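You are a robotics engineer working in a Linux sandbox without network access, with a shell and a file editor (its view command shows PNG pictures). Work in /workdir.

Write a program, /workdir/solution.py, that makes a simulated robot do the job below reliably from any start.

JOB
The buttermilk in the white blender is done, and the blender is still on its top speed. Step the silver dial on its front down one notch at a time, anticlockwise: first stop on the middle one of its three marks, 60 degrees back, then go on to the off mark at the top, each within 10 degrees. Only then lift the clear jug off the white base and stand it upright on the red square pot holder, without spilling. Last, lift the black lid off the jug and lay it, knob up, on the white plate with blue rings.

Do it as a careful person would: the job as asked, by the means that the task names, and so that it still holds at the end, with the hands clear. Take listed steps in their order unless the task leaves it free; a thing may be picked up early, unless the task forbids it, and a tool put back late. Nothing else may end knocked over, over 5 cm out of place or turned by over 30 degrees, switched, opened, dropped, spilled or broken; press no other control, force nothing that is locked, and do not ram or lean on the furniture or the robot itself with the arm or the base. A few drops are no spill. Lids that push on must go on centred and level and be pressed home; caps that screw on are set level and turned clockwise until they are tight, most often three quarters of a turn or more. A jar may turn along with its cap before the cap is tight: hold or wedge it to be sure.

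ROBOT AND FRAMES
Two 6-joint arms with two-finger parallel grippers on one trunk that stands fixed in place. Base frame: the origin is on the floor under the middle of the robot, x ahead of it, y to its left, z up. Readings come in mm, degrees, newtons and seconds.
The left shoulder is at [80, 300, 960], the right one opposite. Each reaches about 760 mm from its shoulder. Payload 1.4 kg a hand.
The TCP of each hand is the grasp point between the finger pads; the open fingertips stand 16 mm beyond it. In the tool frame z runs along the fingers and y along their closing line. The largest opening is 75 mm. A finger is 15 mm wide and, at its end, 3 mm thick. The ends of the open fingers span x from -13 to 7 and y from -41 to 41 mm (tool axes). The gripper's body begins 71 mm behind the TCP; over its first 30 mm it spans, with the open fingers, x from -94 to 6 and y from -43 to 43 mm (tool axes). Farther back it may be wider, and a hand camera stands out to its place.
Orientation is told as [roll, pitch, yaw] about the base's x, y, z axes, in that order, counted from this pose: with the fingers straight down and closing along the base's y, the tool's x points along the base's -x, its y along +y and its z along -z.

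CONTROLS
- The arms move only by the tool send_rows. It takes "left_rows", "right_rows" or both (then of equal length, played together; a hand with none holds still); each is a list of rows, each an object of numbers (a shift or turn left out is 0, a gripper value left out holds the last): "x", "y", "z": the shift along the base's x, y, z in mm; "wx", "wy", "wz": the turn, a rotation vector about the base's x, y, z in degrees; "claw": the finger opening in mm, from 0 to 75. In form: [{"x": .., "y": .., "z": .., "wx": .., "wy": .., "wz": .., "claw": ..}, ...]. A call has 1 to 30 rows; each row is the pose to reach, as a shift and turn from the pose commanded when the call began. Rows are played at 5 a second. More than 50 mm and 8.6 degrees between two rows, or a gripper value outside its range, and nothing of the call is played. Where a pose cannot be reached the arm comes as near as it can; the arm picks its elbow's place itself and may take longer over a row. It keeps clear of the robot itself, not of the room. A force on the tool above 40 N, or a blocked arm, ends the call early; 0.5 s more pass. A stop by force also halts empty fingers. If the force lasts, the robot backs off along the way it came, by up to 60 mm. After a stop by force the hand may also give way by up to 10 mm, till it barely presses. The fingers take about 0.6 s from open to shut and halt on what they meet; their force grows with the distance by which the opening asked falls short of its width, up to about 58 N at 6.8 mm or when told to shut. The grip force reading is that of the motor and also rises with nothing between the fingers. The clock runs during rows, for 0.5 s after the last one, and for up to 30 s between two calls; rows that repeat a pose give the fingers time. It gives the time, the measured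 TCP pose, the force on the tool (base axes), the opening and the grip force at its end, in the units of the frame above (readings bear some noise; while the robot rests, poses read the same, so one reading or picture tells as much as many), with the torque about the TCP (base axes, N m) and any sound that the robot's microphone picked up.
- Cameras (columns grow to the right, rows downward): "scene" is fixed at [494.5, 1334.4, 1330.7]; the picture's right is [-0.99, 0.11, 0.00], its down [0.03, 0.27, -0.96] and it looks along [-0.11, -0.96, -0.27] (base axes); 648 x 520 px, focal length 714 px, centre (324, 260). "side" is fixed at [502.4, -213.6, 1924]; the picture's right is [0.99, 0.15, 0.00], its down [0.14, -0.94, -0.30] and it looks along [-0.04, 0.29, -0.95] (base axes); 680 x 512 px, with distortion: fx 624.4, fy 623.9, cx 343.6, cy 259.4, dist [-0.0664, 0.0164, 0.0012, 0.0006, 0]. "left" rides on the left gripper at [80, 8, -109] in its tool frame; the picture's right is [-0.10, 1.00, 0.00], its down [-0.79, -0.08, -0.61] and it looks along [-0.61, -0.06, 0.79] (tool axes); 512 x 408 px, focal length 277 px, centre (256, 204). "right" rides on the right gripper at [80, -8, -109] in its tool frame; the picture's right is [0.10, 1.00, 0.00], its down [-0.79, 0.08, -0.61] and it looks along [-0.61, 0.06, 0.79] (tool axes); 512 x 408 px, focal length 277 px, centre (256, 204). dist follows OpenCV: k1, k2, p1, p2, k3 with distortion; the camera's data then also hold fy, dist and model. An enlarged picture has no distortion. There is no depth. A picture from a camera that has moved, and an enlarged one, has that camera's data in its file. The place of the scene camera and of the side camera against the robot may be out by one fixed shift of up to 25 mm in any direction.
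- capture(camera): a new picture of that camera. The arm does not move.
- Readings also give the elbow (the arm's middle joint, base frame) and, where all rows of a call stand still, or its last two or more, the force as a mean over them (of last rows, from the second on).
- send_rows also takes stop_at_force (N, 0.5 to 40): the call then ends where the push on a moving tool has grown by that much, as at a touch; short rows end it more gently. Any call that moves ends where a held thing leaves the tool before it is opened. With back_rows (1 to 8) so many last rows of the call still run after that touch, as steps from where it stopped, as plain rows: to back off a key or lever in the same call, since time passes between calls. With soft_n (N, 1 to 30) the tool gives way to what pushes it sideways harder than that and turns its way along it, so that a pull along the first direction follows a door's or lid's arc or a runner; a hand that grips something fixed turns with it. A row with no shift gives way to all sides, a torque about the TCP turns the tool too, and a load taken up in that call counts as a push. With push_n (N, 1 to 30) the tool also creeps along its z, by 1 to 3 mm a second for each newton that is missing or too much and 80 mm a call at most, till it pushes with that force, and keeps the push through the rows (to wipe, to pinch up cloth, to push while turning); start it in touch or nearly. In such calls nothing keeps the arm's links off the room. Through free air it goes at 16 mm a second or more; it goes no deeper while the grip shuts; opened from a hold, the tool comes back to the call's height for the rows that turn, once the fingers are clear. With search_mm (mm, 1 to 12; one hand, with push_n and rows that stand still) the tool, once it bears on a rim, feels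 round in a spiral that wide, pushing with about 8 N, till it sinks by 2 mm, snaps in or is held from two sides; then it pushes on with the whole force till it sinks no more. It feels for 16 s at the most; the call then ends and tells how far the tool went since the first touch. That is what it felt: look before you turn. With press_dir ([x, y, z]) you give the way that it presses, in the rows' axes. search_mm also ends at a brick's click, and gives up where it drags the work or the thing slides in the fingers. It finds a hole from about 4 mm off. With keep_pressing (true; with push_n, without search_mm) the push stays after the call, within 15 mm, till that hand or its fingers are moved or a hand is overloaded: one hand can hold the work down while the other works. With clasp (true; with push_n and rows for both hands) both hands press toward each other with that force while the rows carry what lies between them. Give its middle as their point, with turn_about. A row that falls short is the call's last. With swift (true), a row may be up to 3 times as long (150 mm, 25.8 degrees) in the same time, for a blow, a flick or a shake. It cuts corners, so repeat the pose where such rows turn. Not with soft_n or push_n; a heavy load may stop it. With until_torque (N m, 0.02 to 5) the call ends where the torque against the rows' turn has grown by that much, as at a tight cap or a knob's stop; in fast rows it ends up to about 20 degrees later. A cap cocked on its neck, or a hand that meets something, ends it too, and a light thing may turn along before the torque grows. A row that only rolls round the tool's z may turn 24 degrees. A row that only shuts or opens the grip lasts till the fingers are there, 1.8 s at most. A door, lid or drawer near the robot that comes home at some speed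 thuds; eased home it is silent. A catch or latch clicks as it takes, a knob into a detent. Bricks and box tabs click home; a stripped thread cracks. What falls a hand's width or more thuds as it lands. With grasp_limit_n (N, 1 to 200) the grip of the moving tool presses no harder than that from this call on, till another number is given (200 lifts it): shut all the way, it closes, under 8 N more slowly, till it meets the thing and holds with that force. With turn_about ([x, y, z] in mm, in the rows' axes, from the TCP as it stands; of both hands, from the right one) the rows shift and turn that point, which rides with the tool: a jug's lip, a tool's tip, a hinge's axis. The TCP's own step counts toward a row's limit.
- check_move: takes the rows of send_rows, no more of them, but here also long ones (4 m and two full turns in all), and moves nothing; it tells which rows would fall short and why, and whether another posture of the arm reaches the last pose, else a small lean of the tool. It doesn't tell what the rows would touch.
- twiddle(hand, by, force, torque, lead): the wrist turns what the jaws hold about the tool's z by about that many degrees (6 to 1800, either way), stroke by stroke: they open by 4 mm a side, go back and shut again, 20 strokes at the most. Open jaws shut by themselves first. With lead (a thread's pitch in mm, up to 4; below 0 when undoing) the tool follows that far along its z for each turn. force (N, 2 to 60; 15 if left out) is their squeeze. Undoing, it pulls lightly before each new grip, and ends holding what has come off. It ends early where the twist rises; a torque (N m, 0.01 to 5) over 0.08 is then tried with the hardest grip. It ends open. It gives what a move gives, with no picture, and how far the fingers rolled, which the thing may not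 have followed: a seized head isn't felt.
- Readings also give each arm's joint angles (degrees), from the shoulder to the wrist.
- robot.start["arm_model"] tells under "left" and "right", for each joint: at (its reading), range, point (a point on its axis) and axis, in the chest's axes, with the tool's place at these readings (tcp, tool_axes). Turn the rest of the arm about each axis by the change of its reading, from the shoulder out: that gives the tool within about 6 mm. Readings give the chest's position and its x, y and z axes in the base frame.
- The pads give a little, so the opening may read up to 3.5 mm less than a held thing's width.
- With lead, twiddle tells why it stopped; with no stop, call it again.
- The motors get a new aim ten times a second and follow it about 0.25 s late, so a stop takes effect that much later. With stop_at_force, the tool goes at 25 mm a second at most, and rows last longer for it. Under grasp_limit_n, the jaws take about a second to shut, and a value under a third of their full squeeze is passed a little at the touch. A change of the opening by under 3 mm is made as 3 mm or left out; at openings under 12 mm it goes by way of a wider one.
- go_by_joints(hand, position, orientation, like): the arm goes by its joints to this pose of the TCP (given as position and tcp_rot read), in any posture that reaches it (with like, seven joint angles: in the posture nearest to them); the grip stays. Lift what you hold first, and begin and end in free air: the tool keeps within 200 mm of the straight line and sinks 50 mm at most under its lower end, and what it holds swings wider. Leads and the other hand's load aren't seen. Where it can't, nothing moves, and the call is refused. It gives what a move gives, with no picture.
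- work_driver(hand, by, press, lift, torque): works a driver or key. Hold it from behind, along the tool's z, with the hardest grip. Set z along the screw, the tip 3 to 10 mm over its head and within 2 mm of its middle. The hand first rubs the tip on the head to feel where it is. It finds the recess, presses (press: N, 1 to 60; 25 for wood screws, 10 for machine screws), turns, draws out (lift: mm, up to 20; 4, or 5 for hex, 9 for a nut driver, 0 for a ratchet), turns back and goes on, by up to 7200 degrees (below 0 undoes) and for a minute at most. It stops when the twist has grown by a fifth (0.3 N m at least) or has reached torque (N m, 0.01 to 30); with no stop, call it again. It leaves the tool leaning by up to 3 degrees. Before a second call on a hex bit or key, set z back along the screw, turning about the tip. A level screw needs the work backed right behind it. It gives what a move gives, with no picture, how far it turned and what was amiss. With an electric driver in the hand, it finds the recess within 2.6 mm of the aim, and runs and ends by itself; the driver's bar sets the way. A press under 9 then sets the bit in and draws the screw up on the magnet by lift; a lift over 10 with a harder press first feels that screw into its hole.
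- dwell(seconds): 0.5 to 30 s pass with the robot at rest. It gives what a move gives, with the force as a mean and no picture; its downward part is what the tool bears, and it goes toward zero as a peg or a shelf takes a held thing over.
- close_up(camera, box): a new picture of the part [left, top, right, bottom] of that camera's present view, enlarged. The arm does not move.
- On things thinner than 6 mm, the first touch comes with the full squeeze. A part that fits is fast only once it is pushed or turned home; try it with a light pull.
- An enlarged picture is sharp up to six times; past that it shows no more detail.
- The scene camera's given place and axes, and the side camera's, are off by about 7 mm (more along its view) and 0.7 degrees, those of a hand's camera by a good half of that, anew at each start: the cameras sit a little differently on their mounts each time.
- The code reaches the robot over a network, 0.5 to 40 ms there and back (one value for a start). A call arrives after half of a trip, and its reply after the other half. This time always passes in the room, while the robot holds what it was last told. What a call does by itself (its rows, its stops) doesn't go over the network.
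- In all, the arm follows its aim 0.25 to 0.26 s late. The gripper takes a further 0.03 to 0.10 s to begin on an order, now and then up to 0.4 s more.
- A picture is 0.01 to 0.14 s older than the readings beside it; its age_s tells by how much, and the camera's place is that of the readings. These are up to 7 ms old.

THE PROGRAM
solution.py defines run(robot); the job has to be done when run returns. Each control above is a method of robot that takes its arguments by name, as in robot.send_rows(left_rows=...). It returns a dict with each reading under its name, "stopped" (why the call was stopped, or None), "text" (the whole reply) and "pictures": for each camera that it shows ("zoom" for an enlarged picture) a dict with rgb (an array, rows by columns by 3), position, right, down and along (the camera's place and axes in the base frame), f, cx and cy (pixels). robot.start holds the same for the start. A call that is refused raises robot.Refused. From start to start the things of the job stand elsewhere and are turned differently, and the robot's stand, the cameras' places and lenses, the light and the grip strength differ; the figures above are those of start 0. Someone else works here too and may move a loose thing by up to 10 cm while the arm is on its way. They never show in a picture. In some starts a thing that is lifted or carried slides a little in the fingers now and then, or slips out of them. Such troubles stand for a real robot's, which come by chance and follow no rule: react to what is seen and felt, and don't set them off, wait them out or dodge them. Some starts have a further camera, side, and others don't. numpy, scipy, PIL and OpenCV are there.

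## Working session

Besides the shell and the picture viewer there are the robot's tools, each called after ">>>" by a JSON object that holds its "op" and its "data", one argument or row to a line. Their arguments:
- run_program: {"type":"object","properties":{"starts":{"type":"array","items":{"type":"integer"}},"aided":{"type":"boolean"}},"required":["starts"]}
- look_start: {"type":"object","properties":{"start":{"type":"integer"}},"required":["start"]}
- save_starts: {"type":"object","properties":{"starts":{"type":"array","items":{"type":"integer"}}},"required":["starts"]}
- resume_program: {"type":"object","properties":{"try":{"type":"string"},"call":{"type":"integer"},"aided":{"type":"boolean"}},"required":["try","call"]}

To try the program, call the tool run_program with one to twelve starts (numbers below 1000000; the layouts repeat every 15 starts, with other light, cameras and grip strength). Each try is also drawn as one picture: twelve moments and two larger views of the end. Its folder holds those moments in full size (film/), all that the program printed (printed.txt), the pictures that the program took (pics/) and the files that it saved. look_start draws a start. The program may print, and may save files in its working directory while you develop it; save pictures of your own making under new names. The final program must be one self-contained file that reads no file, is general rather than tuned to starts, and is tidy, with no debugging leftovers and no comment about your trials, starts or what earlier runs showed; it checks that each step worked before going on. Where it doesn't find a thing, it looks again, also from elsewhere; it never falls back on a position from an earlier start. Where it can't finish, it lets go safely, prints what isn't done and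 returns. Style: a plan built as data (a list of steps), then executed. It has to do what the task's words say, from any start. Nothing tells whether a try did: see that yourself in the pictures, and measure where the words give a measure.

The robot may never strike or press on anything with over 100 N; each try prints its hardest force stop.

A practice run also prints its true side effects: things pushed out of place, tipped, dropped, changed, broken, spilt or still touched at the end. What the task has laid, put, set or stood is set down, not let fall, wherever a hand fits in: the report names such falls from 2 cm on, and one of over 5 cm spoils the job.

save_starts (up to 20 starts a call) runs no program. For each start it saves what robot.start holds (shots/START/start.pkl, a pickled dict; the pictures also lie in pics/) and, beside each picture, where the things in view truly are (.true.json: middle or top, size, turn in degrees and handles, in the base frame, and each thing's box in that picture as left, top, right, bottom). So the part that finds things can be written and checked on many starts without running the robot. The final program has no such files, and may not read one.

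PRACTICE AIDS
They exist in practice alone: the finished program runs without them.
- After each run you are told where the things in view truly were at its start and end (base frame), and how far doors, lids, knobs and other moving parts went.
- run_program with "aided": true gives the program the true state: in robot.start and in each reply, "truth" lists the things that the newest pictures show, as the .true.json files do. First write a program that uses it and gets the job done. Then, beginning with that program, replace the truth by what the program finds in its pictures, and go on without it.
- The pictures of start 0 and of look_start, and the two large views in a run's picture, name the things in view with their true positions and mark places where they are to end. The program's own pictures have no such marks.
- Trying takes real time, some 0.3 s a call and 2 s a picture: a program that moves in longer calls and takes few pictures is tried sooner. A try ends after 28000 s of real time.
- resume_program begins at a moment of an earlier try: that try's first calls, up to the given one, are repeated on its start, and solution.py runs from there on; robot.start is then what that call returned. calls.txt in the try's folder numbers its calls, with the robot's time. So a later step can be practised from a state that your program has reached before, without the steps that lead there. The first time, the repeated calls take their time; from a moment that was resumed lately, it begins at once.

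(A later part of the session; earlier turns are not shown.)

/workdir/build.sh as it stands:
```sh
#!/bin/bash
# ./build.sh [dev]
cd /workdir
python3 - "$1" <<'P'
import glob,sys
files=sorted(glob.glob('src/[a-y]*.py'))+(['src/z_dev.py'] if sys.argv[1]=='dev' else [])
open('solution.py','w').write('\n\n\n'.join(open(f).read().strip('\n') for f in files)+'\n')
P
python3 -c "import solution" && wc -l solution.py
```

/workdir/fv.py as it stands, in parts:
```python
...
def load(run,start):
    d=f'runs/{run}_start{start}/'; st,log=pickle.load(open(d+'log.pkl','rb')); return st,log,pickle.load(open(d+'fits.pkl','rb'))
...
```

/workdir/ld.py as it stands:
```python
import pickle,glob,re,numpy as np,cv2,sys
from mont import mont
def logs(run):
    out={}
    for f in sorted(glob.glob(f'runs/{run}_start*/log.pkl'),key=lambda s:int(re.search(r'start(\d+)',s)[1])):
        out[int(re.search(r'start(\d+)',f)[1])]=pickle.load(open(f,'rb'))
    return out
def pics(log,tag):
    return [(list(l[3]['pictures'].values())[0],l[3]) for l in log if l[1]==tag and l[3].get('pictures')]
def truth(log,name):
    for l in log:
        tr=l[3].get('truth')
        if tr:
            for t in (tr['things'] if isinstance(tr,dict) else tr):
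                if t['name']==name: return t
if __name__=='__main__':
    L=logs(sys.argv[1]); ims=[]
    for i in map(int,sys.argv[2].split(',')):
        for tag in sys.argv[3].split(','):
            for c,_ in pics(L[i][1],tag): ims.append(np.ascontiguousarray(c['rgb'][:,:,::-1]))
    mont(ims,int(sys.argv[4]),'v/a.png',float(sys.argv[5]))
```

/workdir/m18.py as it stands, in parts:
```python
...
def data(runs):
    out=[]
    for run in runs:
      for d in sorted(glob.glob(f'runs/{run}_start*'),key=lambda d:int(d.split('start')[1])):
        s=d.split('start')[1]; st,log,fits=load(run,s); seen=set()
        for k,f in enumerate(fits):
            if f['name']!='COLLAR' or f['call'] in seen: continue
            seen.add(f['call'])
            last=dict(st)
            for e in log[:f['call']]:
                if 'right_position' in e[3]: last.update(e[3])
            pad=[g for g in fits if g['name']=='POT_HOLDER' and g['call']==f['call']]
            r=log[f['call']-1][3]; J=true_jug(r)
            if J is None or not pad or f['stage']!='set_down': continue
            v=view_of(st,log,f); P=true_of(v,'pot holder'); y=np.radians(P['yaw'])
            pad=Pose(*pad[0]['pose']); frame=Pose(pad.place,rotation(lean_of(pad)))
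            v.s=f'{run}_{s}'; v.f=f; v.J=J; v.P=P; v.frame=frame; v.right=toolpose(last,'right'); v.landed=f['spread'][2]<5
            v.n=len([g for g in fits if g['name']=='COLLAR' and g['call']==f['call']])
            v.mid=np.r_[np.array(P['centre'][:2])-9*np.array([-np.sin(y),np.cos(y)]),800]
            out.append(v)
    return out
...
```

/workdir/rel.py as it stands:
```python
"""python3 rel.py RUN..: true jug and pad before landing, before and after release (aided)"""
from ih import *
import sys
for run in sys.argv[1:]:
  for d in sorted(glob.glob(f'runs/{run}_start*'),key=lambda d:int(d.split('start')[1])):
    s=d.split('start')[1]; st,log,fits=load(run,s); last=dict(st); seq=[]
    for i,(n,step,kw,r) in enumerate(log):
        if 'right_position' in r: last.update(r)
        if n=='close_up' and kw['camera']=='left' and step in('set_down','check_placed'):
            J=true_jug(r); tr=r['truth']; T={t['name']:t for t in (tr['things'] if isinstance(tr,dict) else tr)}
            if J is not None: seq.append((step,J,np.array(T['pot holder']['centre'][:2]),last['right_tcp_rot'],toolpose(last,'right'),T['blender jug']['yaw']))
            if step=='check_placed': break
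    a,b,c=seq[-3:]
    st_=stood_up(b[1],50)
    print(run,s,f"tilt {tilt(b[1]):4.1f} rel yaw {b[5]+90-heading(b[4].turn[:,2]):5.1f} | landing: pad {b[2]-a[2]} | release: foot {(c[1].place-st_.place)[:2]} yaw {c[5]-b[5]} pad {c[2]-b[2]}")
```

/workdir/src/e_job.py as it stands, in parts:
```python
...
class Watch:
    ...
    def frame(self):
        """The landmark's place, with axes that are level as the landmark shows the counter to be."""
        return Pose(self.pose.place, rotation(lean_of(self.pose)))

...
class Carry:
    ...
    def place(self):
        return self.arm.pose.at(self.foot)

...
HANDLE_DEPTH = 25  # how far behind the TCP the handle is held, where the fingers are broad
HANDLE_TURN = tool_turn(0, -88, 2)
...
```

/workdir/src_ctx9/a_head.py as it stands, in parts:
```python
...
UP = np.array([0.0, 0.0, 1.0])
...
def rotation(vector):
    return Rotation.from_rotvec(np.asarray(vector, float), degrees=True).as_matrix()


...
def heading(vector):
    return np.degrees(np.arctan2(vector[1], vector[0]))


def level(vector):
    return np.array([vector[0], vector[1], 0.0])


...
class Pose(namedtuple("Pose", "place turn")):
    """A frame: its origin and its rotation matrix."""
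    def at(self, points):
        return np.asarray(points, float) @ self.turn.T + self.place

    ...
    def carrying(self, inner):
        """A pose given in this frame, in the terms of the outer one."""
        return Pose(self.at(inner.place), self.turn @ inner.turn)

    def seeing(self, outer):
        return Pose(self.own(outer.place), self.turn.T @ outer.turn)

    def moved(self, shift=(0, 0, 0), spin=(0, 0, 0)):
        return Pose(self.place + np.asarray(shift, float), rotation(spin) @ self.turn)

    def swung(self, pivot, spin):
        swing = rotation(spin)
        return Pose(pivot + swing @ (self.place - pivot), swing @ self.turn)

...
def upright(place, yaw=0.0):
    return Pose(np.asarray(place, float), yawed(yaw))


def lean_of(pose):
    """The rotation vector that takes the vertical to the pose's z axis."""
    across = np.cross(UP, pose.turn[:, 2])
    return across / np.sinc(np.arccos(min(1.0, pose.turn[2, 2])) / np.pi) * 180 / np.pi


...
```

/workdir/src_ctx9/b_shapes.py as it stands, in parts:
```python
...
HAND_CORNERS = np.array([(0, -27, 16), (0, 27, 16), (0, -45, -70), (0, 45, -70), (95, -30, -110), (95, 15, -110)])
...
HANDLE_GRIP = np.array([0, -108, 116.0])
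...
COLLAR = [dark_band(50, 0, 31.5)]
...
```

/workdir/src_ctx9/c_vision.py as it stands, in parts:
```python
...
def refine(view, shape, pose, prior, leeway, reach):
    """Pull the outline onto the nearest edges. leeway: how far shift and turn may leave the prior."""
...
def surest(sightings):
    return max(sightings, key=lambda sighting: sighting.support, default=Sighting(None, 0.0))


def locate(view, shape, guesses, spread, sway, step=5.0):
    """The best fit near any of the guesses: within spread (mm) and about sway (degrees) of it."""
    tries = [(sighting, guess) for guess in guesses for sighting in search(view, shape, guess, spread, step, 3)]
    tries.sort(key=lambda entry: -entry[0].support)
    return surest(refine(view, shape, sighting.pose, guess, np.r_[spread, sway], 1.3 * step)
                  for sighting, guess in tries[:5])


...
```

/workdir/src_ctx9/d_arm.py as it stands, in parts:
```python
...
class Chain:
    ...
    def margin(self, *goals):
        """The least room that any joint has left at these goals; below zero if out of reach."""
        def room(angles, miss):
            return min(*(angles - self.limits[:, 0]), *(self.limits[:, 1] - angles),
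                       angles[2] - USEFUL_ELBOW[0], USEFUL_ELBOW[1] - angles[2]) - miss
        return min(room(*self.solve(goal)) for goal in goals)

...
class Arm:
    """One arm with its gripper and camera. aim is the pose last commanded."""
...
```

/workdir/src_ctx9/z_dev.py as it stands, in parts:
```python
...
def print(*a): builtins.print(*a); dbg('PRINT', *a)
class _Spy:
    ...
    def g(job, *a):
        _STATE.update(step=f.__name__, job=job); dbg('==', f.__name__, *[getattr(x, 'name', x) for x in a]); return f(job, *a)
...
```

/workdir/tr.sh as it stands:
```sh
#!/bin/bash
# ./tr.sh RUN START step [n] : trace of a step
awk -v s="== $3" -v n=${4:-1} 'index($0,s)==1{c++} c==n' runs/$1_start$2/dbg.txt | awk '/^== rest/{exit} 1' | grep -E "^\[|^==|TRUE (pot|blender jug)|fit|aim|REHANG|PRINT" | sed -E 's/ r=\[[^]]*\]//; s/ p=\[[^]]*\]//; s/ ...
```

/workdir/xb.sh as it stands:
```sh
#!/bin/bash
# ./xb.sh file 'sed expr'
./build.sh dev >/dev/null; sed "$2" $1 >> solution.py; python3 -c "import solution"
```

>>> {"op": "resume_program", "data": {
  "try": "046_start73",
  "call": 120,
  "aided": true
}}

```text
start 73: the program ran to its end; ended at 145 s after 27 calls; force stops 0; side effects: none; picture: runs/048_start73/film.png
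truly, at the start (base frame, mm): mixer grinder speed dial middle [577.0, -60.0, 885.0], turned to 120.0 degrees (shut 0.0, open 120.0); blender jug middle [670.0, -85.0, 1053.0], turned -90.0 degrees; pot holder middle [480.0, 100.0, 806.0], turned -90.0 degrees; blender lid middle [670.0, -60.0, 1162.0], turned -90.0 degrees; dinner plate middle [318.0, 343.0, 812.0], turned 96.0 degrees; tongs middle [515.0, 425.0, 815.0], turned -87.0 degrees; chilli middle [450.0, -100.0, 810.0], turned -80.0 degrees; chilli middle [485.0, -100.0, 810.0], turned -88.0 degrees; chilli middle [520.0, -100.0, 810.0], turned -96.0 degrees; cinnamon jar middle [685.0, 305.0, 923.0], turned 180.0 degrees; oil spoon middle [565.0, 500.0, 807.0], turned 82.0 degrees; dish cloth middle [303.0, -3.0, 801.0], its own corners [[224.0, 82.0, 801.0], [219.0, -77.0, 801.0], [378.0, -84.0, 801.0], [383.0, 75.0, 801.0]], 100% lying open; paprika jar middle [690.0, 305.0, 1045.0], turned 180.0 degrees; oil jar middle [722.0, 437.0, 874.0], turned -72.0 degrees; wooden spatula middle [687.0, 506.0, 869.0], turned -178.0 degrees; lid middle [722.0, 437.0, 940.0], turned -72.0 degrees
truly, at the end (base frame, mm): mixer grinder speed dial middle [577.0, -60.0, 885.0], turned to 0.3 degrees (shut 0.0, open 120.0); blender jug middle [491.0, 92.0, 913.0], turned -53.0 degrees; pot holder middle [485.0, 105.0, 806.0], turned -90.0 degrees; blender lid middle [473.0, 117.0, 1022.0], turned -53.0 degrees; dinner plate middle [318.0, 343.0, 812.0], turned 96.0 degrees; chilli middle [485.0, -100.0, 810.0], turned -88.0 degrees; chilli middle [450.0, -100.0, 810.0], turned -80.0 degrees; chilli middle [520.0, -100.0, 810.0], turned -96.0 degrees; mixer grinder drive middle [670.0, -60.0, 946.0], turned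 to 123216.7 degrees (shut 0.0, open 180.0); dish cloth middle [303.0, -3.0, 801.0], its own corners [[224.0, 82.0, 801.0], [219.0, -77.0, 801.0], [378.0, -84.0, 801.0], [383.0, 75.0, 801.0]], 100% lying open; mixer grinder middle [670.0, -60.0, 875.0], turned -90.0 degrees; kitchen scale tare button middle [694.0, 90.0, 819.0], slid to -0.0 (shut 0.0, open 2.0); tongs middle [515.0, 425.0, 815.0], turned -87.0 degrees; kitchen scale middle [780.0, 145.0, 809.0], turned -90.0 degrees; second right drawers drawer middle [441.0, 50.0, 566.0], slid to 0.0 (shut 0.0, open 475.0); paprika jar middle [690.0, 305.0, 1045.0], turned 180.0 degrees
truly, parts that move: mixer grinder speed dial turns from 0 (shut) to 120 (open) degrees: 120 at the start, 0.3 to 120 on the way, 0.3 at the end; mixer grinder drive turns from 0 (shut) to 180 (open) degrees: 123217 at the start, 123217 to 123217 on the way, 123217 at the end; kitchen scale tare button slides from 0 (shut) to 2 (open) mm: -0 at the start, -0 to -0 on the way, -0 at the end; second right drawers drawer slides from 0 (shut) to 475 (open) mm: 0 at the start, 0 to 0 on the way, 0 at the end
```

```bash
cd /workdir; grep -h "^X" runs/048_start73/dbg.txt; ./xb.sh x9.py "s/RESUME_/'046_start73',120/;s/VARIANT_/swing2/"
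```

```text
X held     tcp [551.6  36.4 946.8] lag [ 3.8  0.6 -1.4] head 12.6 | foot [476. 114. 815.] lean [-3.  6.] yaw 28 bar in tool [ 17.  -9. -16.] w 14.7 F [-1.3 -1.4 -0.7]
X loose    tcp [551.7  36.7 945.5] lag [ 5.   0.9 -1.3] head 12.6 | foot [474. 109. 814.] lean [-6.  5.] yaw 30 bar in tool [ 12.  -5. -15.] w 20.8 F [-1.5 -2.7 -0.8]
X swung    tcp [551.1  42.5 941.1] lag [9.4 0.3 0.3] head 26.4 | foot [480. 106. 809.] lean [-3. -2.] yaw 36 bar in tool [ 11. -11. -17.] w 20.6 F [ 6.1  4.8 -4.4]
X open     tcp [552.5  41.  942. ] lag [ 8.6 -1.7  0.8] head 26.6 | foot [480. 107. 809.] lean [-3. -2.] yaw 36 bar in tool [ 12.  -8. -17.] w 34.6 F [ 1.6  1.4 -2.1]
X back 10  tcp [543.7  36.2 942.6] lag [ 8.1 -2.   0.8] head 26.7 | foot [479. 108. 809.] lean [-3. -2.] yaw 37 bar in tool [13. -7. -8.] w 34.6 F [ 5.9  3.9 -2.5]
X back 20  tcp [534.6  32.4 943.2] lag [ 7.6 -1.2  1. ] head 27.0 | foot [479. 108. 809.] lean [-3. -2.] yaw 37 bar in tool [13. -8.  2.] w 34.6 F [ 3.1  2.5 -1.5]
X back 30  tcp [525.4  28.4 942.9] lag [ 8.  -0.6  1. ] head 27.1 | foot [479. 108. 809.] lean [-3. -2.] yaw 37 bar in tool [13. -9. 12.] w 34.6 F [ 4.3  2.4 -0.9]
X back 40  tcp [516.   24.2 943.5] lag [ 7.5 -0.1  0.7] head 27.3 | foot [479. 108. 809.] lean [-3. -2.] yaw 37 bar in tool [13. -9. 22.] w 34.6 F [ 4.7  2.3 -0.7]
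X back 50  tcp [507.6  19.2 943. ] lag [ 8.1 -0.7  0.9] head 27.3 | foot [479. 108. 809.] lean [-3. -2.] yaw 37 bar in tool [12. -9. 32.] w 34.6 F [ 3.4  2.7 -2.2]
X back 60  tcp [498.7  15.  943.9] lag [ 7.3 -0.4  1.1] head 27.3 | foot [479. 108. 809.] lean [-3. -2.] yaw 37 bar in tool [13. -9. 42.] w 34.6 F [ 2.8  2.5 -0.6]
X back 70  tcp [489.   10.8 943.8] lag [7.4 0.3 0.5] head 27.4 | foot [479. 108. 809.] lean [-3. -2.] yaw 37 bar in tool [ 12. -10.  53.] w 34.6 F [ 3.   0.9 -2. ]
X back 80  tcp [480.4   6.3 944.4] lag [6.9 0.2 0.8] head 27.4 | foot [479. 108. 809.] lean [-3. -2.] yaw 37 bar in tool [ 13. -10.  62.] w 34.6 F [ 4.   2.9 -2. ]
X back 90  tcp [472.2   0.8 945.2] lag [ 6.3 -1.   1. ] head 27.4 | foot [479. 108. 809.] lean [-3. -2.] yaw 37 bar in tool [13. -8. 72.] w 34.6 F [ 3.8  2.1 -2.4]
X back 100 tcp [462.8  -2.9 945.3] lag [6.3 0.  0.9] head 27.4 | foot [479. 108. 809.] lean [-3. -2.] yaw 37 bar in tool [ 13. -10.  82.] w 34.6 F [ 3.9  2.7 -2.3]
```

>>> {"op": "resume_program", "data": {
  "try": "046_start73",
  "call": 120,
  "aided": true
}}

```text
start 73: the program ran to its end; ended at 145 s after 20 calls; force stops 0; side effects: none; picture: runs/049_start73/film.png
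truly, at the start (base frame, mm): mixer grinder speed dial middle [577.0, -60.0, 885.0], turned to 120.0 degrees (shut 0.0, open 120.0); blender jug middle [670.0, -85.0, 1053.0], turned -90.0 degrees; pot holder middle [480.0, 100.0, 806.0], turned -90.0 degrees; blender lid middle [670.0, -60.0, 1162.0], turned -90.0 degrees; dinner plate middle [318.0, 343.0, 812.0], turned 96.0 degrees; tongs middle [515.0, 425.0, 815.0], turned -87.0 degrees; chilli middle [450.0, -100.0, 810.0], turned -80.0 degrees; chilli middle [485.0, -100.0, 810.0], turned -88.0 degrees; chilli middle [520.0, -100.0, 810.0], turned -96.0 degrees; cinnamon jar middle [685.0, 305.0, 923.0], turned 180.0 degrees; oil spoon middle [565.0, 500.0, 807.0], turned 82.0 degrees; dish cloth middle [303.0, -3.0, 801.0], its own corners [[224.0, 82.0, 801.0], [219.0, -77.0, 801.0], [378.0, -84.0, 801.0], [383.0, 75.0, 801.0]], 100% lying open; paprika jar middle [690.0, 305.0, 1045.0], turned 180.0 degrees; oil jar middle [722.0, 437.0, 874.0], turned -72.0 degrees; wooden spatula middle [687.0, 506.0, 869.0], turned -178.0 degrees; lid middle [722.0, 437.0, 940.0], turned -72.0 degrees
truly, at the end (base frame, mm): mixer grinder speed dial middle [577.0, -60.0, 885.0], turned to 0.3 degrees (shut 0.0, open 120.0); blender jug middle [493.0, 93.0, 913.0], turned -52.0 degrees; pot holder middle [486.0, 105.0, 806.0], turned -89.0 degrees; blender lid middle [474.0, 118.0, 1022.0], turned -52.0 degrees; dinner plate middle [318.0, 343.0, 812.0], turned 96.0 degrees; chilli middle [485.0, -100.0, 810.0], turned -88.0 degrees; chilli middle [450.0, -100.0, 810.0], turned -80.0 degrees; chilli middle [520.0, -100.0, 810.0], turned -96.0 degrees; mixer grinder drive middle [670.0, -60.0, 946.0], turned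 to 123216.7 degrees (shut 0.0, open 180.0); dish cloth middle [303.0, -3.0, 801.0], its own corners [[224.0, 82.0, 801.0], [219.0, -77.0, 801.0], [378.0, -84.0, 801.0], [383.0, 75.0, 801.0]], 100% lying open; mixer grinder middle [670.0, -60.0, 875.0], turned -90.0 degrees; kitchen scale tare button middle [694.0, 90.0, 819.0], slid to -0.0 (shut 0.0, open 2.0); tongs middle [515.0, 425.0, 815.0], turned -87.0 degrees; kitchen scale middle [780.0, 145.0, 809.0], turned -90.0 degrees; second right drawers drawer middle [441.0, 50.0, 566.0], slid to 0.0 (shut 0.0, open 475.0); paprika jar middle [690.0, 305.0, 1045.0], turned 180.0 degrees
truly, parts that move: mixer grinder speed dial turns from 0 (shut) to 120 (open) degrees: 120 at the start, 0.3 to 120 on the way, 0.3 at the end; mixer grinder drive turns from 0 (shut) to 180 (open) degrees: 123217 at the start, 123217 to 123217 on the way, 123217 at the end; kitchen scale tare button slides from 0 (shut) to 2 (open) mm: -0 at the start, -0 to -0 on the way, -0 at the end; second right drawers drawer slides from 0 (shut) to 475 (open) mm: 0 at the start, 0 to 0 on the way, 0 at the end
```

```bash
cd /workdir; grep -h "^X" runs/049_start73/dbg.txt
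```

```text
X held     tcp [551.6  36.4 946.8] lag [ 3.8  0.6 -1.4] head 12.6 | foot [476. 114. 815.] lean [-3.  6.] yaw 28 bar in tool [ 17.  -9. -16.] w 14.7 F [-1.3 -1.4 -0.7]
X loose    tcp [551.7  36.7 945.5] lag [ 5.   0.9 -1.3] head 12.6 | foot [474. 109. 814.] lean [-6.  5.] yaw 30 bar in tool [ 12.  -5. -15.] w 20.8 F [-1.5 -2.7 -0.8]
X swung    tcp [552.8  40.6 941.7] lag [ 8.9 -2.2  0.9] head 26.2 | foot [481. 108. 809.] lean [-3. -2.] yaw 38 bar in tool [ 12.  -7. -13.] w 34.6 F [ 3.6  3.3 -0.3]
X back 20  tcp [531.1  34.1 947.9] lag [ 8.  -1.6  1.2] head 28.0 | foot [481. 108. 809.] lean [-3. -2.] yaw 38 bar in tool [ 17. -11.   8.] w 34.9 F [ 3.1  2.7 -2. ]
X back 40  tcp [513.2  23.9 946.1] lag [10.4  0.4 -1.2] head 27.6 | foot [481. 108. 809.] lean [-3. -2.] yaw 38 bar in tool [ 16. -10.  29.] w 34.9 F [ 0.9  0.5 -1.7]
X back 60  tcp [495.6  14.1 947.4] lag [ 7.5 -0.5 -0.2] head 27.6 | foot [481. 108. 809.] lean [-3. -2.] yaw 38 bar in tool [17. -9. 49.] w 34.9 F [ 1.8  0.4 -2.4]
X end      tcp [461.1  -3.5 948.4] lag [ 6.1 -0.3  1.1] head 27.8 | foot [481. 108. 809.] lean [-3. -2.] yaw 38 bar in tool [ 17. -10.  88.] w 34.9 F [ 5.   4.  -3.6]
```

```bash
cd /workdir; ./build.sh dev; cat > k2.py <<'E'
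from dv import *
import json,glob
def rad(z): return np.interp(z,[12,40,90,115,149],[85,84.4,81.8,77.4,61])
for s in range(15):
    st=pickle.load(open(f'shots/{s}/start.pkl','rb'))
    T={}
    for f in glob.glob(f'shots/{s}/pics/*.true.json'):
        j=json.load(open(f)); 
        for t in (j['things'] if isinstance(j,dict) else j): T[t['name']]=t
    B=np.array(T['blender lid']['centre'])*[1,1,0]+800*UP; P=T['pot holder']; y=np.radians(P['yaw'])
    mid=np.r_[np.array(P['centre'][:2])-9*np.array([-np.sin(y),np.cos(y)]),811]
    class R: pass
    arm=Arm(R(),dict(st),'right'); out=[]
    natural=heading(mid-arm.shoulder)-heading(B-arm.shoulder)
    for swing in range(-20,71,10):
        jug=upright(mid,swing+10); bar=jug.at(HANDLE_GRIP)
        tool=upright(bar,swing).carrying(Pose(np.array([HANDLE_DEPTH,0,0.]),HANDLE_TURN)); g=[]
        for t in (tool,tool.swung(bar,UP*14)):
            c=t.at(HAND_CORNERS); g.append((np.linalg.norm((c-B)[:,:2],axis=1)-rad(c[:,2]-806)).min())
        u=tool.swung(bar,UP*14)
        out.append(f"{swing}:{g[0]:.0f}/{g[1]:.0f}/{arm.chain.margin(tool,u,u.moved(-100*u.turn[:,2])):.0f}")
    print(s,(mid-B)[:2].round(),f'nat {natural:.0f}',' '.join(out))
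E
python3 k2.py
```

```text
1235 solution.py
0 [-199.  160.] nat 24 -20:108/106/18 -10:89/83/17 0:66/64/14 10:48/49/14 20:37/42/15 30:35/44/19 40:43/34/24 50:33/21/30 60:26/9/28 70:18/0/18
1 [-199.  160.] nat 21 -20:108/106/19 -10:89/83/25 0:66/64/22 10:48/49/22 20:37/42/23 30:35/44/27 40:43/34/32 50:33/21/40 60:26/9/18 70:18/0/-15
2 [-91. 202.] nat 18 -20:23/22/28 -10:7/10/33 0:1/10/32 10:8/11/33 20:6/-9/36 30:-6/-15/16 40:-11/-31/-17 50:-19/-29/-59 60:-12/-10/-90 70:7/12/-95
3 [-152.  176.] nat 22 -20:69/63/20 -10:46/42/16 0:26/27/15 10:14/20/16 20:13/22/18 30:22/13/23 40:10/-2/29 50:3/-12/34 60:-5/-22/23 70:-7/-14/13
4 [-188.  140.] nat 20 -20:92/94/17 -10:77/70/14 0:53/49/14 10:33/32/15 20:18/23/19 30:14/23/23 40:21/20/30 50:16/3/29 60:6/-6/19 70:0/-19/9
5 [-199.  160.] nat 22 -20:108/106/23 -10:89/83/20 0:66/64/18 10:48/49/18 20:37/42/20 30:35/44/24 40:43/34/30 50:33/21/38 60:26/9/27 70:18/0/1
6 [-158.  170.] nat 21 -20:74/67/21 -10:50/46/20 0:29/29/18 10:15/20/18 20:11/20/20 30:19/17/24 40:13/-0/29 50:3/-9/36 60:-3/-22/28 70:-9/-18/10
7 [-123.  196.] nat 21 -20:47/43/22 -10:27/27/25 0:14/19/23 10:11/20/23 20:19/14/25 30:11/-2/30 40:2/-12/36 50:-5/-24/31 60:-9/-18/-11 70:0/3/-32
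8 [-199.  160.] nat 23 -20:108/106/14 -10:89/83/22 0:66/64/19 10:48/49/17 20:37/42/18 30:35/44/21 40:43/34/26 50:33/21/32 60:26/9/34 70:18/0/23
9 [-153.  192.] nat 23 -20:74/69/20 -10:52/50/23 0:35/37/20 10:26/32/20 20:27/37/22 30:35/20/26 40:20/10/31 50:17/-4/38 60:6/-9/28 70:7/2/-8
10 [-140.  211.] nat 23 -20:69/66/19 -10:50/50/25 0:37/41/23 10:33/41/23 20:39/36/25 30:34/21/28 40:25/11/34 50:18/-1/36 60:13/2/7 70:19/18/-24
11 [-199.  160.] nat 24 -20:108/106/18 -10:89/83/17 0:66/64/14 10:48/49/13 20:37/42/15 30:35/44/19 40:43/34/24 50:33/21/30 60:26/9/28 70:18/0/18
12 [-182.  125.] nat 20 -20:82/88/19 -10:68/64/14 0:47/42/12 10:25/23/13 20:8/10/15 30:-0/8/19 40:5/14/25 50:7/-7/32 60:-7/-16/23 70:-10/-31/14
13 [-199.  160.] nat 24 -20:108/106/18 -10:89/83/17 0:66/64/14 10:48/49/14 20:37/42/15 30:35/44/19 40:43/34/24 50:33/21/30 60:26/9/28 70:18/0/18
14 [-207.  129.] nat 21 -20:107/112/15 -10:93/89/18 0:72/67/15 10:50/48/14 20:33/35/16 30:24/31/19 40:25/36/23 50:32/18/30 60:18/8/30 70:15/-6/20
```

```bash
cd /workdir; python3 rel.py 046; ./tr.sh 046 52 set_down | grep -vE "HELD_JUG|dwell|capture" | awk '/Looking again/{print; exit} 1' | cut -c1-170
```

```text
046 23 tilt 10.2 rel yaw  10.4 | landing: pad [8. 9.] | release: foot [-0.2480127  -0.79471033] yaw 4.0 pad [ 2. 11.]
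046 41 tilt  4.2 rel yaw  10.9 | landing: pad [3. 3.] | release: foot [-4.17016281  6.64202096] yaw -6.0 pad [-3. 10.]
046 47 tilt  1.1 rel yaw   7.6 | landing: pad [6. 3.] | release: foot [0.52742207 2.15726118] yaw 3.0 pad [0. 2.]
046 52 tilt  1.5 rel yaw   8.4 | landing: pad [6. 6.] | release: foot [-0.4524084  1.2583358] yaw 0.0 pad [0. 3.]
046 65 tilt  1.1 rel yaw   5.7 | landing: pad [4. 4.] | release: foot [ 2.80898395 -1.10003396] yaw 5.0 pad [2. 0.]
046 73 tilt  4.6 rel yaw  15.8 | landing: pad [3. 3.] | release: foot [-21.17183588  -1.45438188] yaw -26.0 pad [1. 3.]

== set_down
[88] t=106.5 close_up left
      TRUE blender jug [508.0, 133.0, 1147.0] tilt 18 yaw -100.0
      TRUE pot holder [547.0, 127.0, 806.0] tilt 0 yaw 177.0
    fit POT_HOLDER 0.98 at [559.2 144.5 824.4] moved [-0.2 -0.6 -0. ] rot [ 1.6 -5.6 -3. ] 0.5s
[89] t=108.0 J w=14.6 g=54.8 q=[ 54.1  39.5  77.2 -73.2 156.5 -38.5] foot=[ 543.2  152.6 1055.1] aim [ 543.   150.6 1039.8] lag [ 0.2  2.  15.3] rake [ -5.8 -17.   -0.6]
[90] t=109.0 J w=14.6 g=53.9 q=[ 53.8  39.7  80.7 -71.2 157.5 -33.4] foot=[ 541.8  153.9 1025.7] aim [ 543.   150.6 1016. ] lag [-1.2  3.2  9.7] rake [ -5.2 -15.1  -0.6]
[91] t=109.9 J w=14.6 g=54.0 q=[ 53.8  41.3  83.  -74.4 157.5 -33.4] foot=[ 541.2  153.5 1002.7] aim [543.  150.6 992.2] lag [-1.8  2.9 10.6] rake [ -5.2 -15.1  -0.6]
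[92] t=110.9 J w=14.6 g=54.3 q=[ 53.3  42.   84.9 -73.7 158.5 -29. ] foot=[543.2 154.9 985.5] aim [543.  150.6 968.3] lag [ 0.2  4.3 17.2] rake [ -4.5 -13.2  -0.5]
[93] t=111.9 J w=14.6 g=53.7 q=[ 52.8  42.5  87.2 -70.2 158.9 -23.4] foot=[542.3 154.5 958.1] aim [543.  150.6 944.5] lag [-0.7  3.9 13.6] rake [ -3.9 -11.4  -0.4]
      TRUE blender jug [517.0, 130.0, 1040.0] tilt 10 yaw -100.0
      TRUE pot holder [547.0, 127.0, 806.0] tilt 0 yaw 177.0
[96] t=112.9 close_up left
      TRUE blender jug [517.0, 130.0, 1039.0] tilt 10 yaw -100.0
      TRUE pot holder [547.0, 127.0, 806.0] tilt 0 yaw 177.0
    fit COLLAR 0.78 at [538.1 154.5 960.4] moved [-6.3  9.7 -5.8] rot [ -0.9 -13.9 -11.6] 0.5s
    fit COLLAR 0.80 at [538.2 154.4 960. ] moved [10.1  4.8 -7.8] rot [ -0.7 -13.5 -11.1] 0.5s
    fit COLLAR 0.79 at [537.7 154.7 960.9] moved [-22.9  14.9  -6.1] rot [ -1.  -14.3 -12.1] 0.6s
    fit COLLAR 0.80 at [538.7 154.1 959.4] moved [ 26.6   0.2 -12.3] rot [ -0.5 -13.  -10.6] 0.5s
    fit COLLAR 0.80 at [537.3 155.  961.5] moved [-39.1  20.6  -8.6] rot [ -1.1 -14.8 -12.6] 0.5s
    fit POT_HOLDER 0.97 at [558.9 144.6 824.3] moved [-0.3  0.1 -0. ] rot [ 1.6 -5.6 -3.1] 0.3s
    REHANG lean [0.5 3.6 0. ] |4| place [532.3 145.4 945. ] tcp in jug [  24.9 -111.7  115.1] pivot [-6.8  0.8 -3.2]
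[97] t=117.5 J w=14.6 g=53.9 q=[ 52.3  44.2  89.1 -71.9 158.8 -22.4] foot=[533.7 139.9 920.4] aim [535.1 138.5 910.9] lag [-1.4  1.4  9.5] rake [ -3.9 -11.4  -0.4]
[98] t=118.5 J w=14.6 g=54.2 q=[ 51.3  44.7  90.3 -68.8 158.9 -16.7] foot=[538.1 138.9 904.4] aim [537.1 135.4 890.6] lag [ 1.   3.4 13.8] rake [-3.2 -9.5 -0.4]
[99] t=119.5 J w=14.6 g=54.2 q=[ 51.2  47.7  91.  -71.8 158.8 -17.2] foot=[538.3 135.8 876.8] aim [539.  132.4 870.2] lag [-0.7  3.4  6.6] rake [-3.3 -9.7 -0.4]
      TRUE blender jug [527.0, 120.0, 972.0] tilt 7 yaw -101.0
      TRUE pot holder [547.0, 127.0, 806.0] tilt 0 yaw 177.0
[102] t=120.5 close_up left
      TRUE blender jug [527.0, 120.0, 972.0] tilt 7 yaw -101.0
      TRUE pot holder [547.0, 127.0, 806.0] tilt 0 yaw 177.0
    fit COLLAR 0.81 at [547.7 145.4 893.8] moved [-3.2 -1.   1.1] rot [ -0.5 -10.5 -11.6] 0.3s
    fit COLLAR 0.81 at [547.2 145.8 894.2] moved [13.6 -5.8 -1.8] rot [ -0.6 -10.6 -10.8] 0.3s
    fit COLLAR 0.81 at [549.1 144.3 892.6] moved [-19.3   3.5   0.7] rot [ -0.3 -10.2 -12.4] 0.3s
    fit COLLAR 0.54 at [507.5 184.  909.9] moved [-9.2 27.7  8.1] rot [  6.2   5.3 -10. ] 0.3s
    fit COLLAR 0.85 at [558.7 135.3 885.2] moved [-27.    0.4  -8.4] rot [ -1.4  -9.1 -13.6] 0.3s
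    fit POT_HOLDER 0.97 at [558.9 143.9 824.3] moved [ 0.  -0.8 -0. ] rot [ 1.6 -5.6 -3.2] 0.3s
    REHANG lean [-0.6  6.5  0. ] |6| place [534.7 134.8 873.6] tcp in jug [  24.9 -111.7  115.1] pivot [-12.2  -1.4  -7.7]
[103] t=123.8 J w=14.6 g=53.9 q=[ 51.6  47.6  90.9 -69.  159.2 -16.1] foot=[529.1 136.9 867.6] aim [528.3 142.3 877.4] lag [ 0.8 -5.4 -9.7] rake [-3.1 -9.  -0.3]
      TRUE blender jug [526.0, 120.0, 965.0] tilt 7 yaw -101.0
      TRUE pot holder [547.0, 127.0, 806.0] tilt 0 yaw 177.0
[106] t=124.8 close_up left
      TRUE blender jug [526.0, 121.0, 965.0] tilt 7 yaw -100.0
      TRUE pot holder [547.0, 127.0, 806.0] tilt 0 yaw 177.0
    fit COLLAR 0.87 at [551.  139.5 879.2] moved [-2.5  1.8  1.2] rot [ -0.9  -7.  -11.2] 0.3s
    fit COLLAR 0.82 at [547.2 142.8 882.9] moved [11.  -0.1  0.7] rot [ -1.2  -8.1 -10.3] 0.3s
    fit COLLAR 0.84 at [554.5 136.7 876. ] moved [-16.7   4.5  -0.4] rot [ -0.6  -6.1 -12.1] 0.3s
    fit COLLAR 0.64 at [532.5 147.9 884.2] moved [13.1  0.4 -4.5] rot [ 2.2 -1.  -9.7] 0.3s
    fit COLLAR 0.88 at [559.7 132.2 871.1] moved [-29.1   5.9  -6.3] rot [ -0.3  -4.7 -13. ] 0.3s
    fit POT_HOLDER 0.99 at [558.9 143.8 824.3] moved [ 0. -0.  0.] rot [ 1.6 -5.6 -3.3] 0.3s
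    REHANG lean [ 0.8 10.   0. ] |10| place [522.8 142.6 868.9] tcp in jug [  24.9 -111.7  115.1] pivot [-19.4   1.3  -7.9]
[107] t=128.4 J w=14.6 g=54.0 q=[ 53.   47.5  89.9 -68.8 159.9 -17.3] foot=[514.8 151.7 874.2] aim [516.8 153.5 889.8] lag [ -2.   -1.8 -15.6] rake [-3.2 -9.5 -0.4]
      TRUE blender jug [518.0, 130.0, 970.0] tilt 7 yaw -100.0
      TRUE pot holder [547.0, 127.0, 806.0] tilt 0 yaw 177.0
[110] t=129.4 close_up left
      TRUE blender jug [518.0, 131.0, 970.0] tilt 7 yaw -100.0
      TRUE pot holder [547.0, 127.0, 806.0] tilt 0 yaw 177.0
    fit COLLAR 0.93 at [547.  145.7 879.4] moved [-4.2  4.4  3.6] rot [ -0.7  -5.6 -10.7] 0.3s
    fit COLLAR 0.93 at [546.9 145.3 878.7] moved [12.5 -0.7 -2.1] rot [-0.4 -5.2 -9.9] 0.3s
    fit COLLAR 0.95 at [551.3 142.  875.2] moved [-17.1   5.9   2.2] rot [ -0.4  -4.4 -11.4] 0.3s
    fit COLLAR 0.56 at [530.4 150.4 881.7] moved [12.1  0.2 -6.7] rot [ 1.4  1.9 -9.2] 0.3s
    fit COLLAR 0.93 at [556.9 138.1 870.3] moved [-29.    7.5  -2.6] rot [  0.2  -3.1 -12.1] 0.3s
    fit POT_HOLDER 0.99 at [559.  143.8 824.3] moved [ 0.  -0.1  0. ] rot [ 1.6 -5.6 -3.3] 0.3s
    REHANG lean [ 0.9 10.8  0. ] |11| place [514.1 152.  873.7] tcp in jug [  24.9 -111.7  115.1] pivot [-21.    1.6  -8.2]
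[111] t=132.9 J w=14.6 g=54.1 q=[ 52.9  47.6  88.9 -68.8 159.9 -17.8] foot=[516.6 154.4 880.4] aim [518.1 154.7 889.4] lag [-1.5 -0.4 -9. ] rake [-3.2 -9.5 -0.4]
[112] t=133.9 J w=14.6 g=53.7 q=[ 52.9  47.6  88.9 -69.3 159.9 -17.9] foot=[517.2 154.9 881.2] aim [518.1 154.7 880.7] lag [-0.9  0.2  0.4] rake [-3.2 -9.5 -0.4]
[113] t=134.9 J w=14.6 g=53.6 q=[ 52.9  47.7  88.9 -68.7 160.2 -15.9] foot=[518.4 157.8 881.7] aim [518.1 154.7 872.1] lag [0.4 3.1 9.7] rake [-2.9 -8.6 -0.3]
[114] t=135.8 J w=14.6 g=53.9 q=[ 52.8  48.5  89.  -69.  160.2 -15.9] foot=[518.5 157.1 873.7] aim [518.1 154.7 863.4] lag [ 0.4  2.4 10.4] rake [-3.  -8.7 -0.3]
[115] t=136.6 J w=14.6 g=54.0 q=[ 52.8  49.6  89.1 -70.1 160.2 -15.9] foot=[518.4 156.6 865.1] aim [518.1 154.7 854.7] lag [ 0.4  1.9 10.3] rake [-3.  -8.8 -0.3]
[116] t=137.4 J w=14.6 g=53.8 q=[ 52.6  49.8  89.3 -65.4 160.5 -10.4] foot=[517.3 160.4 854. ] aim [518.1 154.7 846.1] lag [-0.8  5.7  8. ] rake [-2.4 -7.  -0.3]
[117] t=138.3 J w=14.6 g=53.8 q=[ 51.2  49.7  89.2 -51.6 160.3   0.3] foot=[515.2 152.9 824.8] aim [518.1 154.7 837.4] lag [ -2.9  -1.8 -12.6] rake [-1.1 -3.3 -0.1]
[118] t=139.2 J w=14.6 g=54.6 q=[ 50.1  48.8  87.8 -40.6 158.9  10. ] foot=[517.5 156.2 821.5] aim [518.1 154.7 828.7] lag [-0.5  1.4 -7.3] rake [-0. -0. -0.]
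[119] t=139.9 J w=14.6 g=53.4 q=[ 50.1  48.9  87.8 -40.7 158.9   9.9] foot=[516.8 156.  821. ] aim [518.1 154.7 820.1] lag [-1.3  1.3  0.9] rake [-0. -0. -0.]
[120] t=140.7 J w=14.6 g=53.9 q=[ 50.1  48.9  87.8 -41.1 158.7   9.9] foot=[517.9 156.8 821.4] aim [518.1 154.7 811.4] lag [-0.2  2.1 10. ] rake [-0. -0. -0.]
[121] t=141.5 J w=14.6 g=53.6 q=[ 50.1  49.7  87.9 -43.  158.7   9.9] foot=[519.8 159.4 819.6] aim [518.1 154.7 802.7] lag [ 1.8  4.6 16.9] rake [-0. -0. -0.]
[122] t=142.3 J w=14.6 g=54.4 q=[ 50.1  50.4  87.9 -45.2 158.7   9.9] foot=[522.9 162.9 819.8] aim [518.1 154.7 794.1] lag [ 4.9  8.2 25.8] rake [-0. -0. -0.]
      TRUE blender jug [536.0, 130.0, 914.0] tilt 3 yaw -100.0
      TRUE pot holder [553.0, 134.0, 806.0] tilt 0 yaw 177.0
[125] t=143.3 close_up left
      TRUE blender jug [536.0, 130.0, 914.0] tilt 3 yaw -100.0
      TRUE pot holder [553.0, 134.0, 806.0] tilt 0 yaw 177.0
    fit COLLAR 0.59 at [539.8 169.3 845.3] moved [-24.6  16.7   1.3] rot [  5.3   2.  -10.3] 0.3s
    fit COLLAR 0.34 at [543.5 166.9 849.2] moved [-5.  10.4 -0. ] rot [ 3.6  4.1 -9.3] 0.3s
    fit COLLAR 0.73 at [546.2 167.3 836.3] moved [-34.9  19.2  -3. ] rot [  9.6   3.9 -10.8] 0.3s
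    fit COLLAR 0.33 at [542.9 166.8 850.2] moved [ 9.   7.2 -4.2] rot [ 5.6 13.5 -7.9] 0.3s
    fit COLLAR 0.60 at [553.7 162.2 837.1] moved [-43.7  19.4  -8.4] rot [  5.2   1.3 -11.8] 0.4s
    fit POT_HOLDER 0.99 at [564.9 150.4 825.1] moved [5.9 6.6 0.7] rot [ 1.6 -5.6 -3. ] 0.4s
    REHANG lean [8.5 8.6 0. ] |12| place [521.7 170.4 828.4] tcp in jug [  24.9 -111.7  115.1] pivot [-16.6  16.5   9.5]
PRINT Looking again: the jug has come down beside its place.
```

```bash
cd /workdir; cat > m21.py <<'E'
from m18 import *
from itertools import groupby
D=data(['044','045','046'])
CH=[]
for k,g in groupby(D,lambda v:v.s):
    c=[]
    for v in g:
        if c and v.J.place[2]>c[-1].J.place[2]+40: CH.append(c); c=[]
        c.append(v)
    CH.append(c)
def trial(pitches,sway,final,doubt,lsway=None):
    E=[];L=[];EL=[];LL=[];S=[]; rng=np.random.default_rng(0); worst=[]
    for c in CH:
        prev=None
        for v in c:
            v.covered[:]=0; true=Pose(v.J.place-v.mid,v.J.turn)
            if prev is None: g=Pose(*v.f['guesses'][0]); d=40
            else:
                p,t=prev; g=Pose(p.place+true.place-t.place+rng.normal(size=3)*2,rotation(lean_of(p)+lean_of(true)-lean_of(t)+rng.normal(size=3)*[1,1,0])); d=doubt
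                if v.landed: g=Pose(level(g.place)+UP*(11+50*np.hypot(*g.turn[:2,2])),g.turn)
                g=v.frame.carrying(g)
            spread=(24,24,2) if v.landed else (48,48,d)
            piv=g.at((0,0,116))+44*v.right.turn[:,2]
            gs=[g.swung(piv,v.right.turn[:,1]*p) for p in pitches]
            if v.landed: gs=[v.frame.carrying(Pose(level(x.place)+UP*(11+50*np.hypot(*x.turn[:2,2])),x.turn)) for x in map(v.frame.seeing,gs)]
            fits=[locate(v,COLLAR,[x],spread,(sway,sway,0),4) for x in gs]
            pose,sup=surest(fits)
            if final=='first' and fits[0].support>sup-0.1: pose,sup=fits[0]
            elif final and final!='first' and not v.landed: pose,sup=refine(v,COLLAR,pose,gs[0],np.r_[spread,final,final,0],5)
            p=v.frame.seeing(pose); prev=(p,true); e=np.linalg.norm((p.place-true.place)[:2]); l=np.linalg.norm(lean_of(p)-lean_of(v.J))
            if v.landed: EL.append(e); LL.append(l)
            else: E.append(e); L.append(l)
            S.append(sup); worst.append((round(e),v.s,v.f['call']))
    E,L,S,EL,LL=map(np.array,(E,L,S,EL,LL))
    print(pitches,sway,final,doubt,f'air {E.mean():.1f}',np.round(np.sort(E)[-5:]),f'lean {L.mean():.1f}',np.round(np.sort(L)[-3:]),f'| landed {EL.mean():.1f}',np.round(np.sort(EL)[-3:]),np.round(np.sort(LL)[-3:]),'sup',np.round(np.sort(S)[:3]*100),sorted(worst)[-3:],flush=True)
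import multiprocessing as mp
def f(a): trial(*a)
if __name__=='__main__':
  P=(0,8,-8,16,-16)
  with mp.Pool(2) as p: p.map(f,[(P,5,0,4),(P,5,8,4),(P,5,'first',4),((0,10,-10),5,6,3),((0,10),5,8,4),((0,),5,0,4)],1)
E
OMP_NUM_THREADS=1 timeout 570 python3 m21.py
```

```text
(0, 8, -8, 16, -16) 5 0 4 air 8.1 [18. 23. 23. 27. 33.] lean 3.0 [6. 7. 8.] | landed 27.4 [ 67.  77. 129.] [19. 20. 31.] sup [15. 18. 20.] [(67, '046_41', 111), (77, '046_41', 125), (129, '046_65', 128)]
(0, 8, -8, 16, -16) 5 8 4 air 5.7 [12. 14. 14. 14. 17.] lean 2.1 [4. 4. 4.] | landed 26.3 [ 63.  72. 129.] [20. 23. 31.] sup [16. 17. 19.] [(63, '046_41', 107), (72, '046_52', 125), (129, '046_65', 128)]
(0, 10, -10) 5 6 3 air 5.6 [11. 14. 14. 14. 17.] lean 2.1 [4. 4. 4.] | landed 23.0 [54. 68. 71.] [16. 19. 30.] sup [16. 16. 17.] [(54, '046_52', 110), (68, '046_41', 111), (71, '046_41', 125)]
(0, 8, -8, 16, -16) 5 first 4 air 5.7 [12. 14. 15. 15. 17.] lean 2.1 [4. 4. 4.] | landed 22.3 [ 59.  64. 125.] [16. 19. 30.] sup [ 7. 11. 13.] [(59, '046_52', 160), (64, '046_65', 114), (125, '046_65', 128)]
(0, 10) 5 8 4 air 5.7 [12. 14. 14. 14. 17.] lean 2.1 [4. 4. 4.] | landed 26.4 [81. 87. 99.] [19. 32. 40.] sup [10. 14. 15.] [(81, '046_41', 125), (87, '046_52', 125), (99, '046_52', 110)]
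(0,) 5 0 4 air 6.1 [14. 15. 16. 17. 28.] lean 2.2 [4. 4. 4.] | landed 15.3 [59. 62. 63.] [16. 21. 30.] sup [7. 7. 7.] [(59, '046_52', 110), (62, '046_52', 125), (63, '046_65', 128)]
```

```bash
cd /workdir; sed -i "s/v.landed=f\['spread'\]\[2\]<5/v.landed=f['spread'][0]==24/" m18.py; sed -i "s/p.map(f,\[.*\],1)/p.map(f,[(P,5,8,4),(P,5,'first',4),((0,10,-10),5,6,3),((0,10,-10),5,10,4)],1)/" m21.py; OMP_NUM_THREADS=1 timeout 570 python3 m21.py
```

```text
(0, 8, -8, 16, -16) 5 first 4 air 5.4 [12. 14. 15. 15. 17.] lean 2.4 [4. 7. 8.] | landed 5.1 [ 9. 12. 18.] [4. 4. 4.] sup [57. 68. 71.] [(15, '045_23', 180), (17, '045_23', 185), (18, '046_47', 117)]
(0, 8, -8, 16, -16) 5 8 4 air 5.3 [12. 14. 14. 14. 17.] lean 2.3 [4. 4. 4.] | landed 4.9 [ 8. 10. 10.] [4. 4. 4.] sup [66. 67. 68.] [(14, '045_23', 175), (14, '045_23', 180), (17, '045_23', 185)]
(0, 10, -10) 5 6 3 air 5.2 [11. 14. 14. 14. 17.] lean 2.3 [4. 4. 4.] | landed 5.1 [ 9. 10. 12.] [4. 4. 5.] sup [65. 67. 67.] [(14, '045_23', 175), (14, '045_23', 180), (17, '045_23', 185)]
(0, 10, -10) 5 10 4 air 5.3 [12. 14. 14. 14. 17.] lean 2.3 [4. 4. 4.] | landed 5.2 [ 9.  9. 14.] [4. 4. 4.] sup [66. 67. 68.] [(14, '045_23', 180), (14, '046_47', 117), (17, '045_23', 185)]
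```

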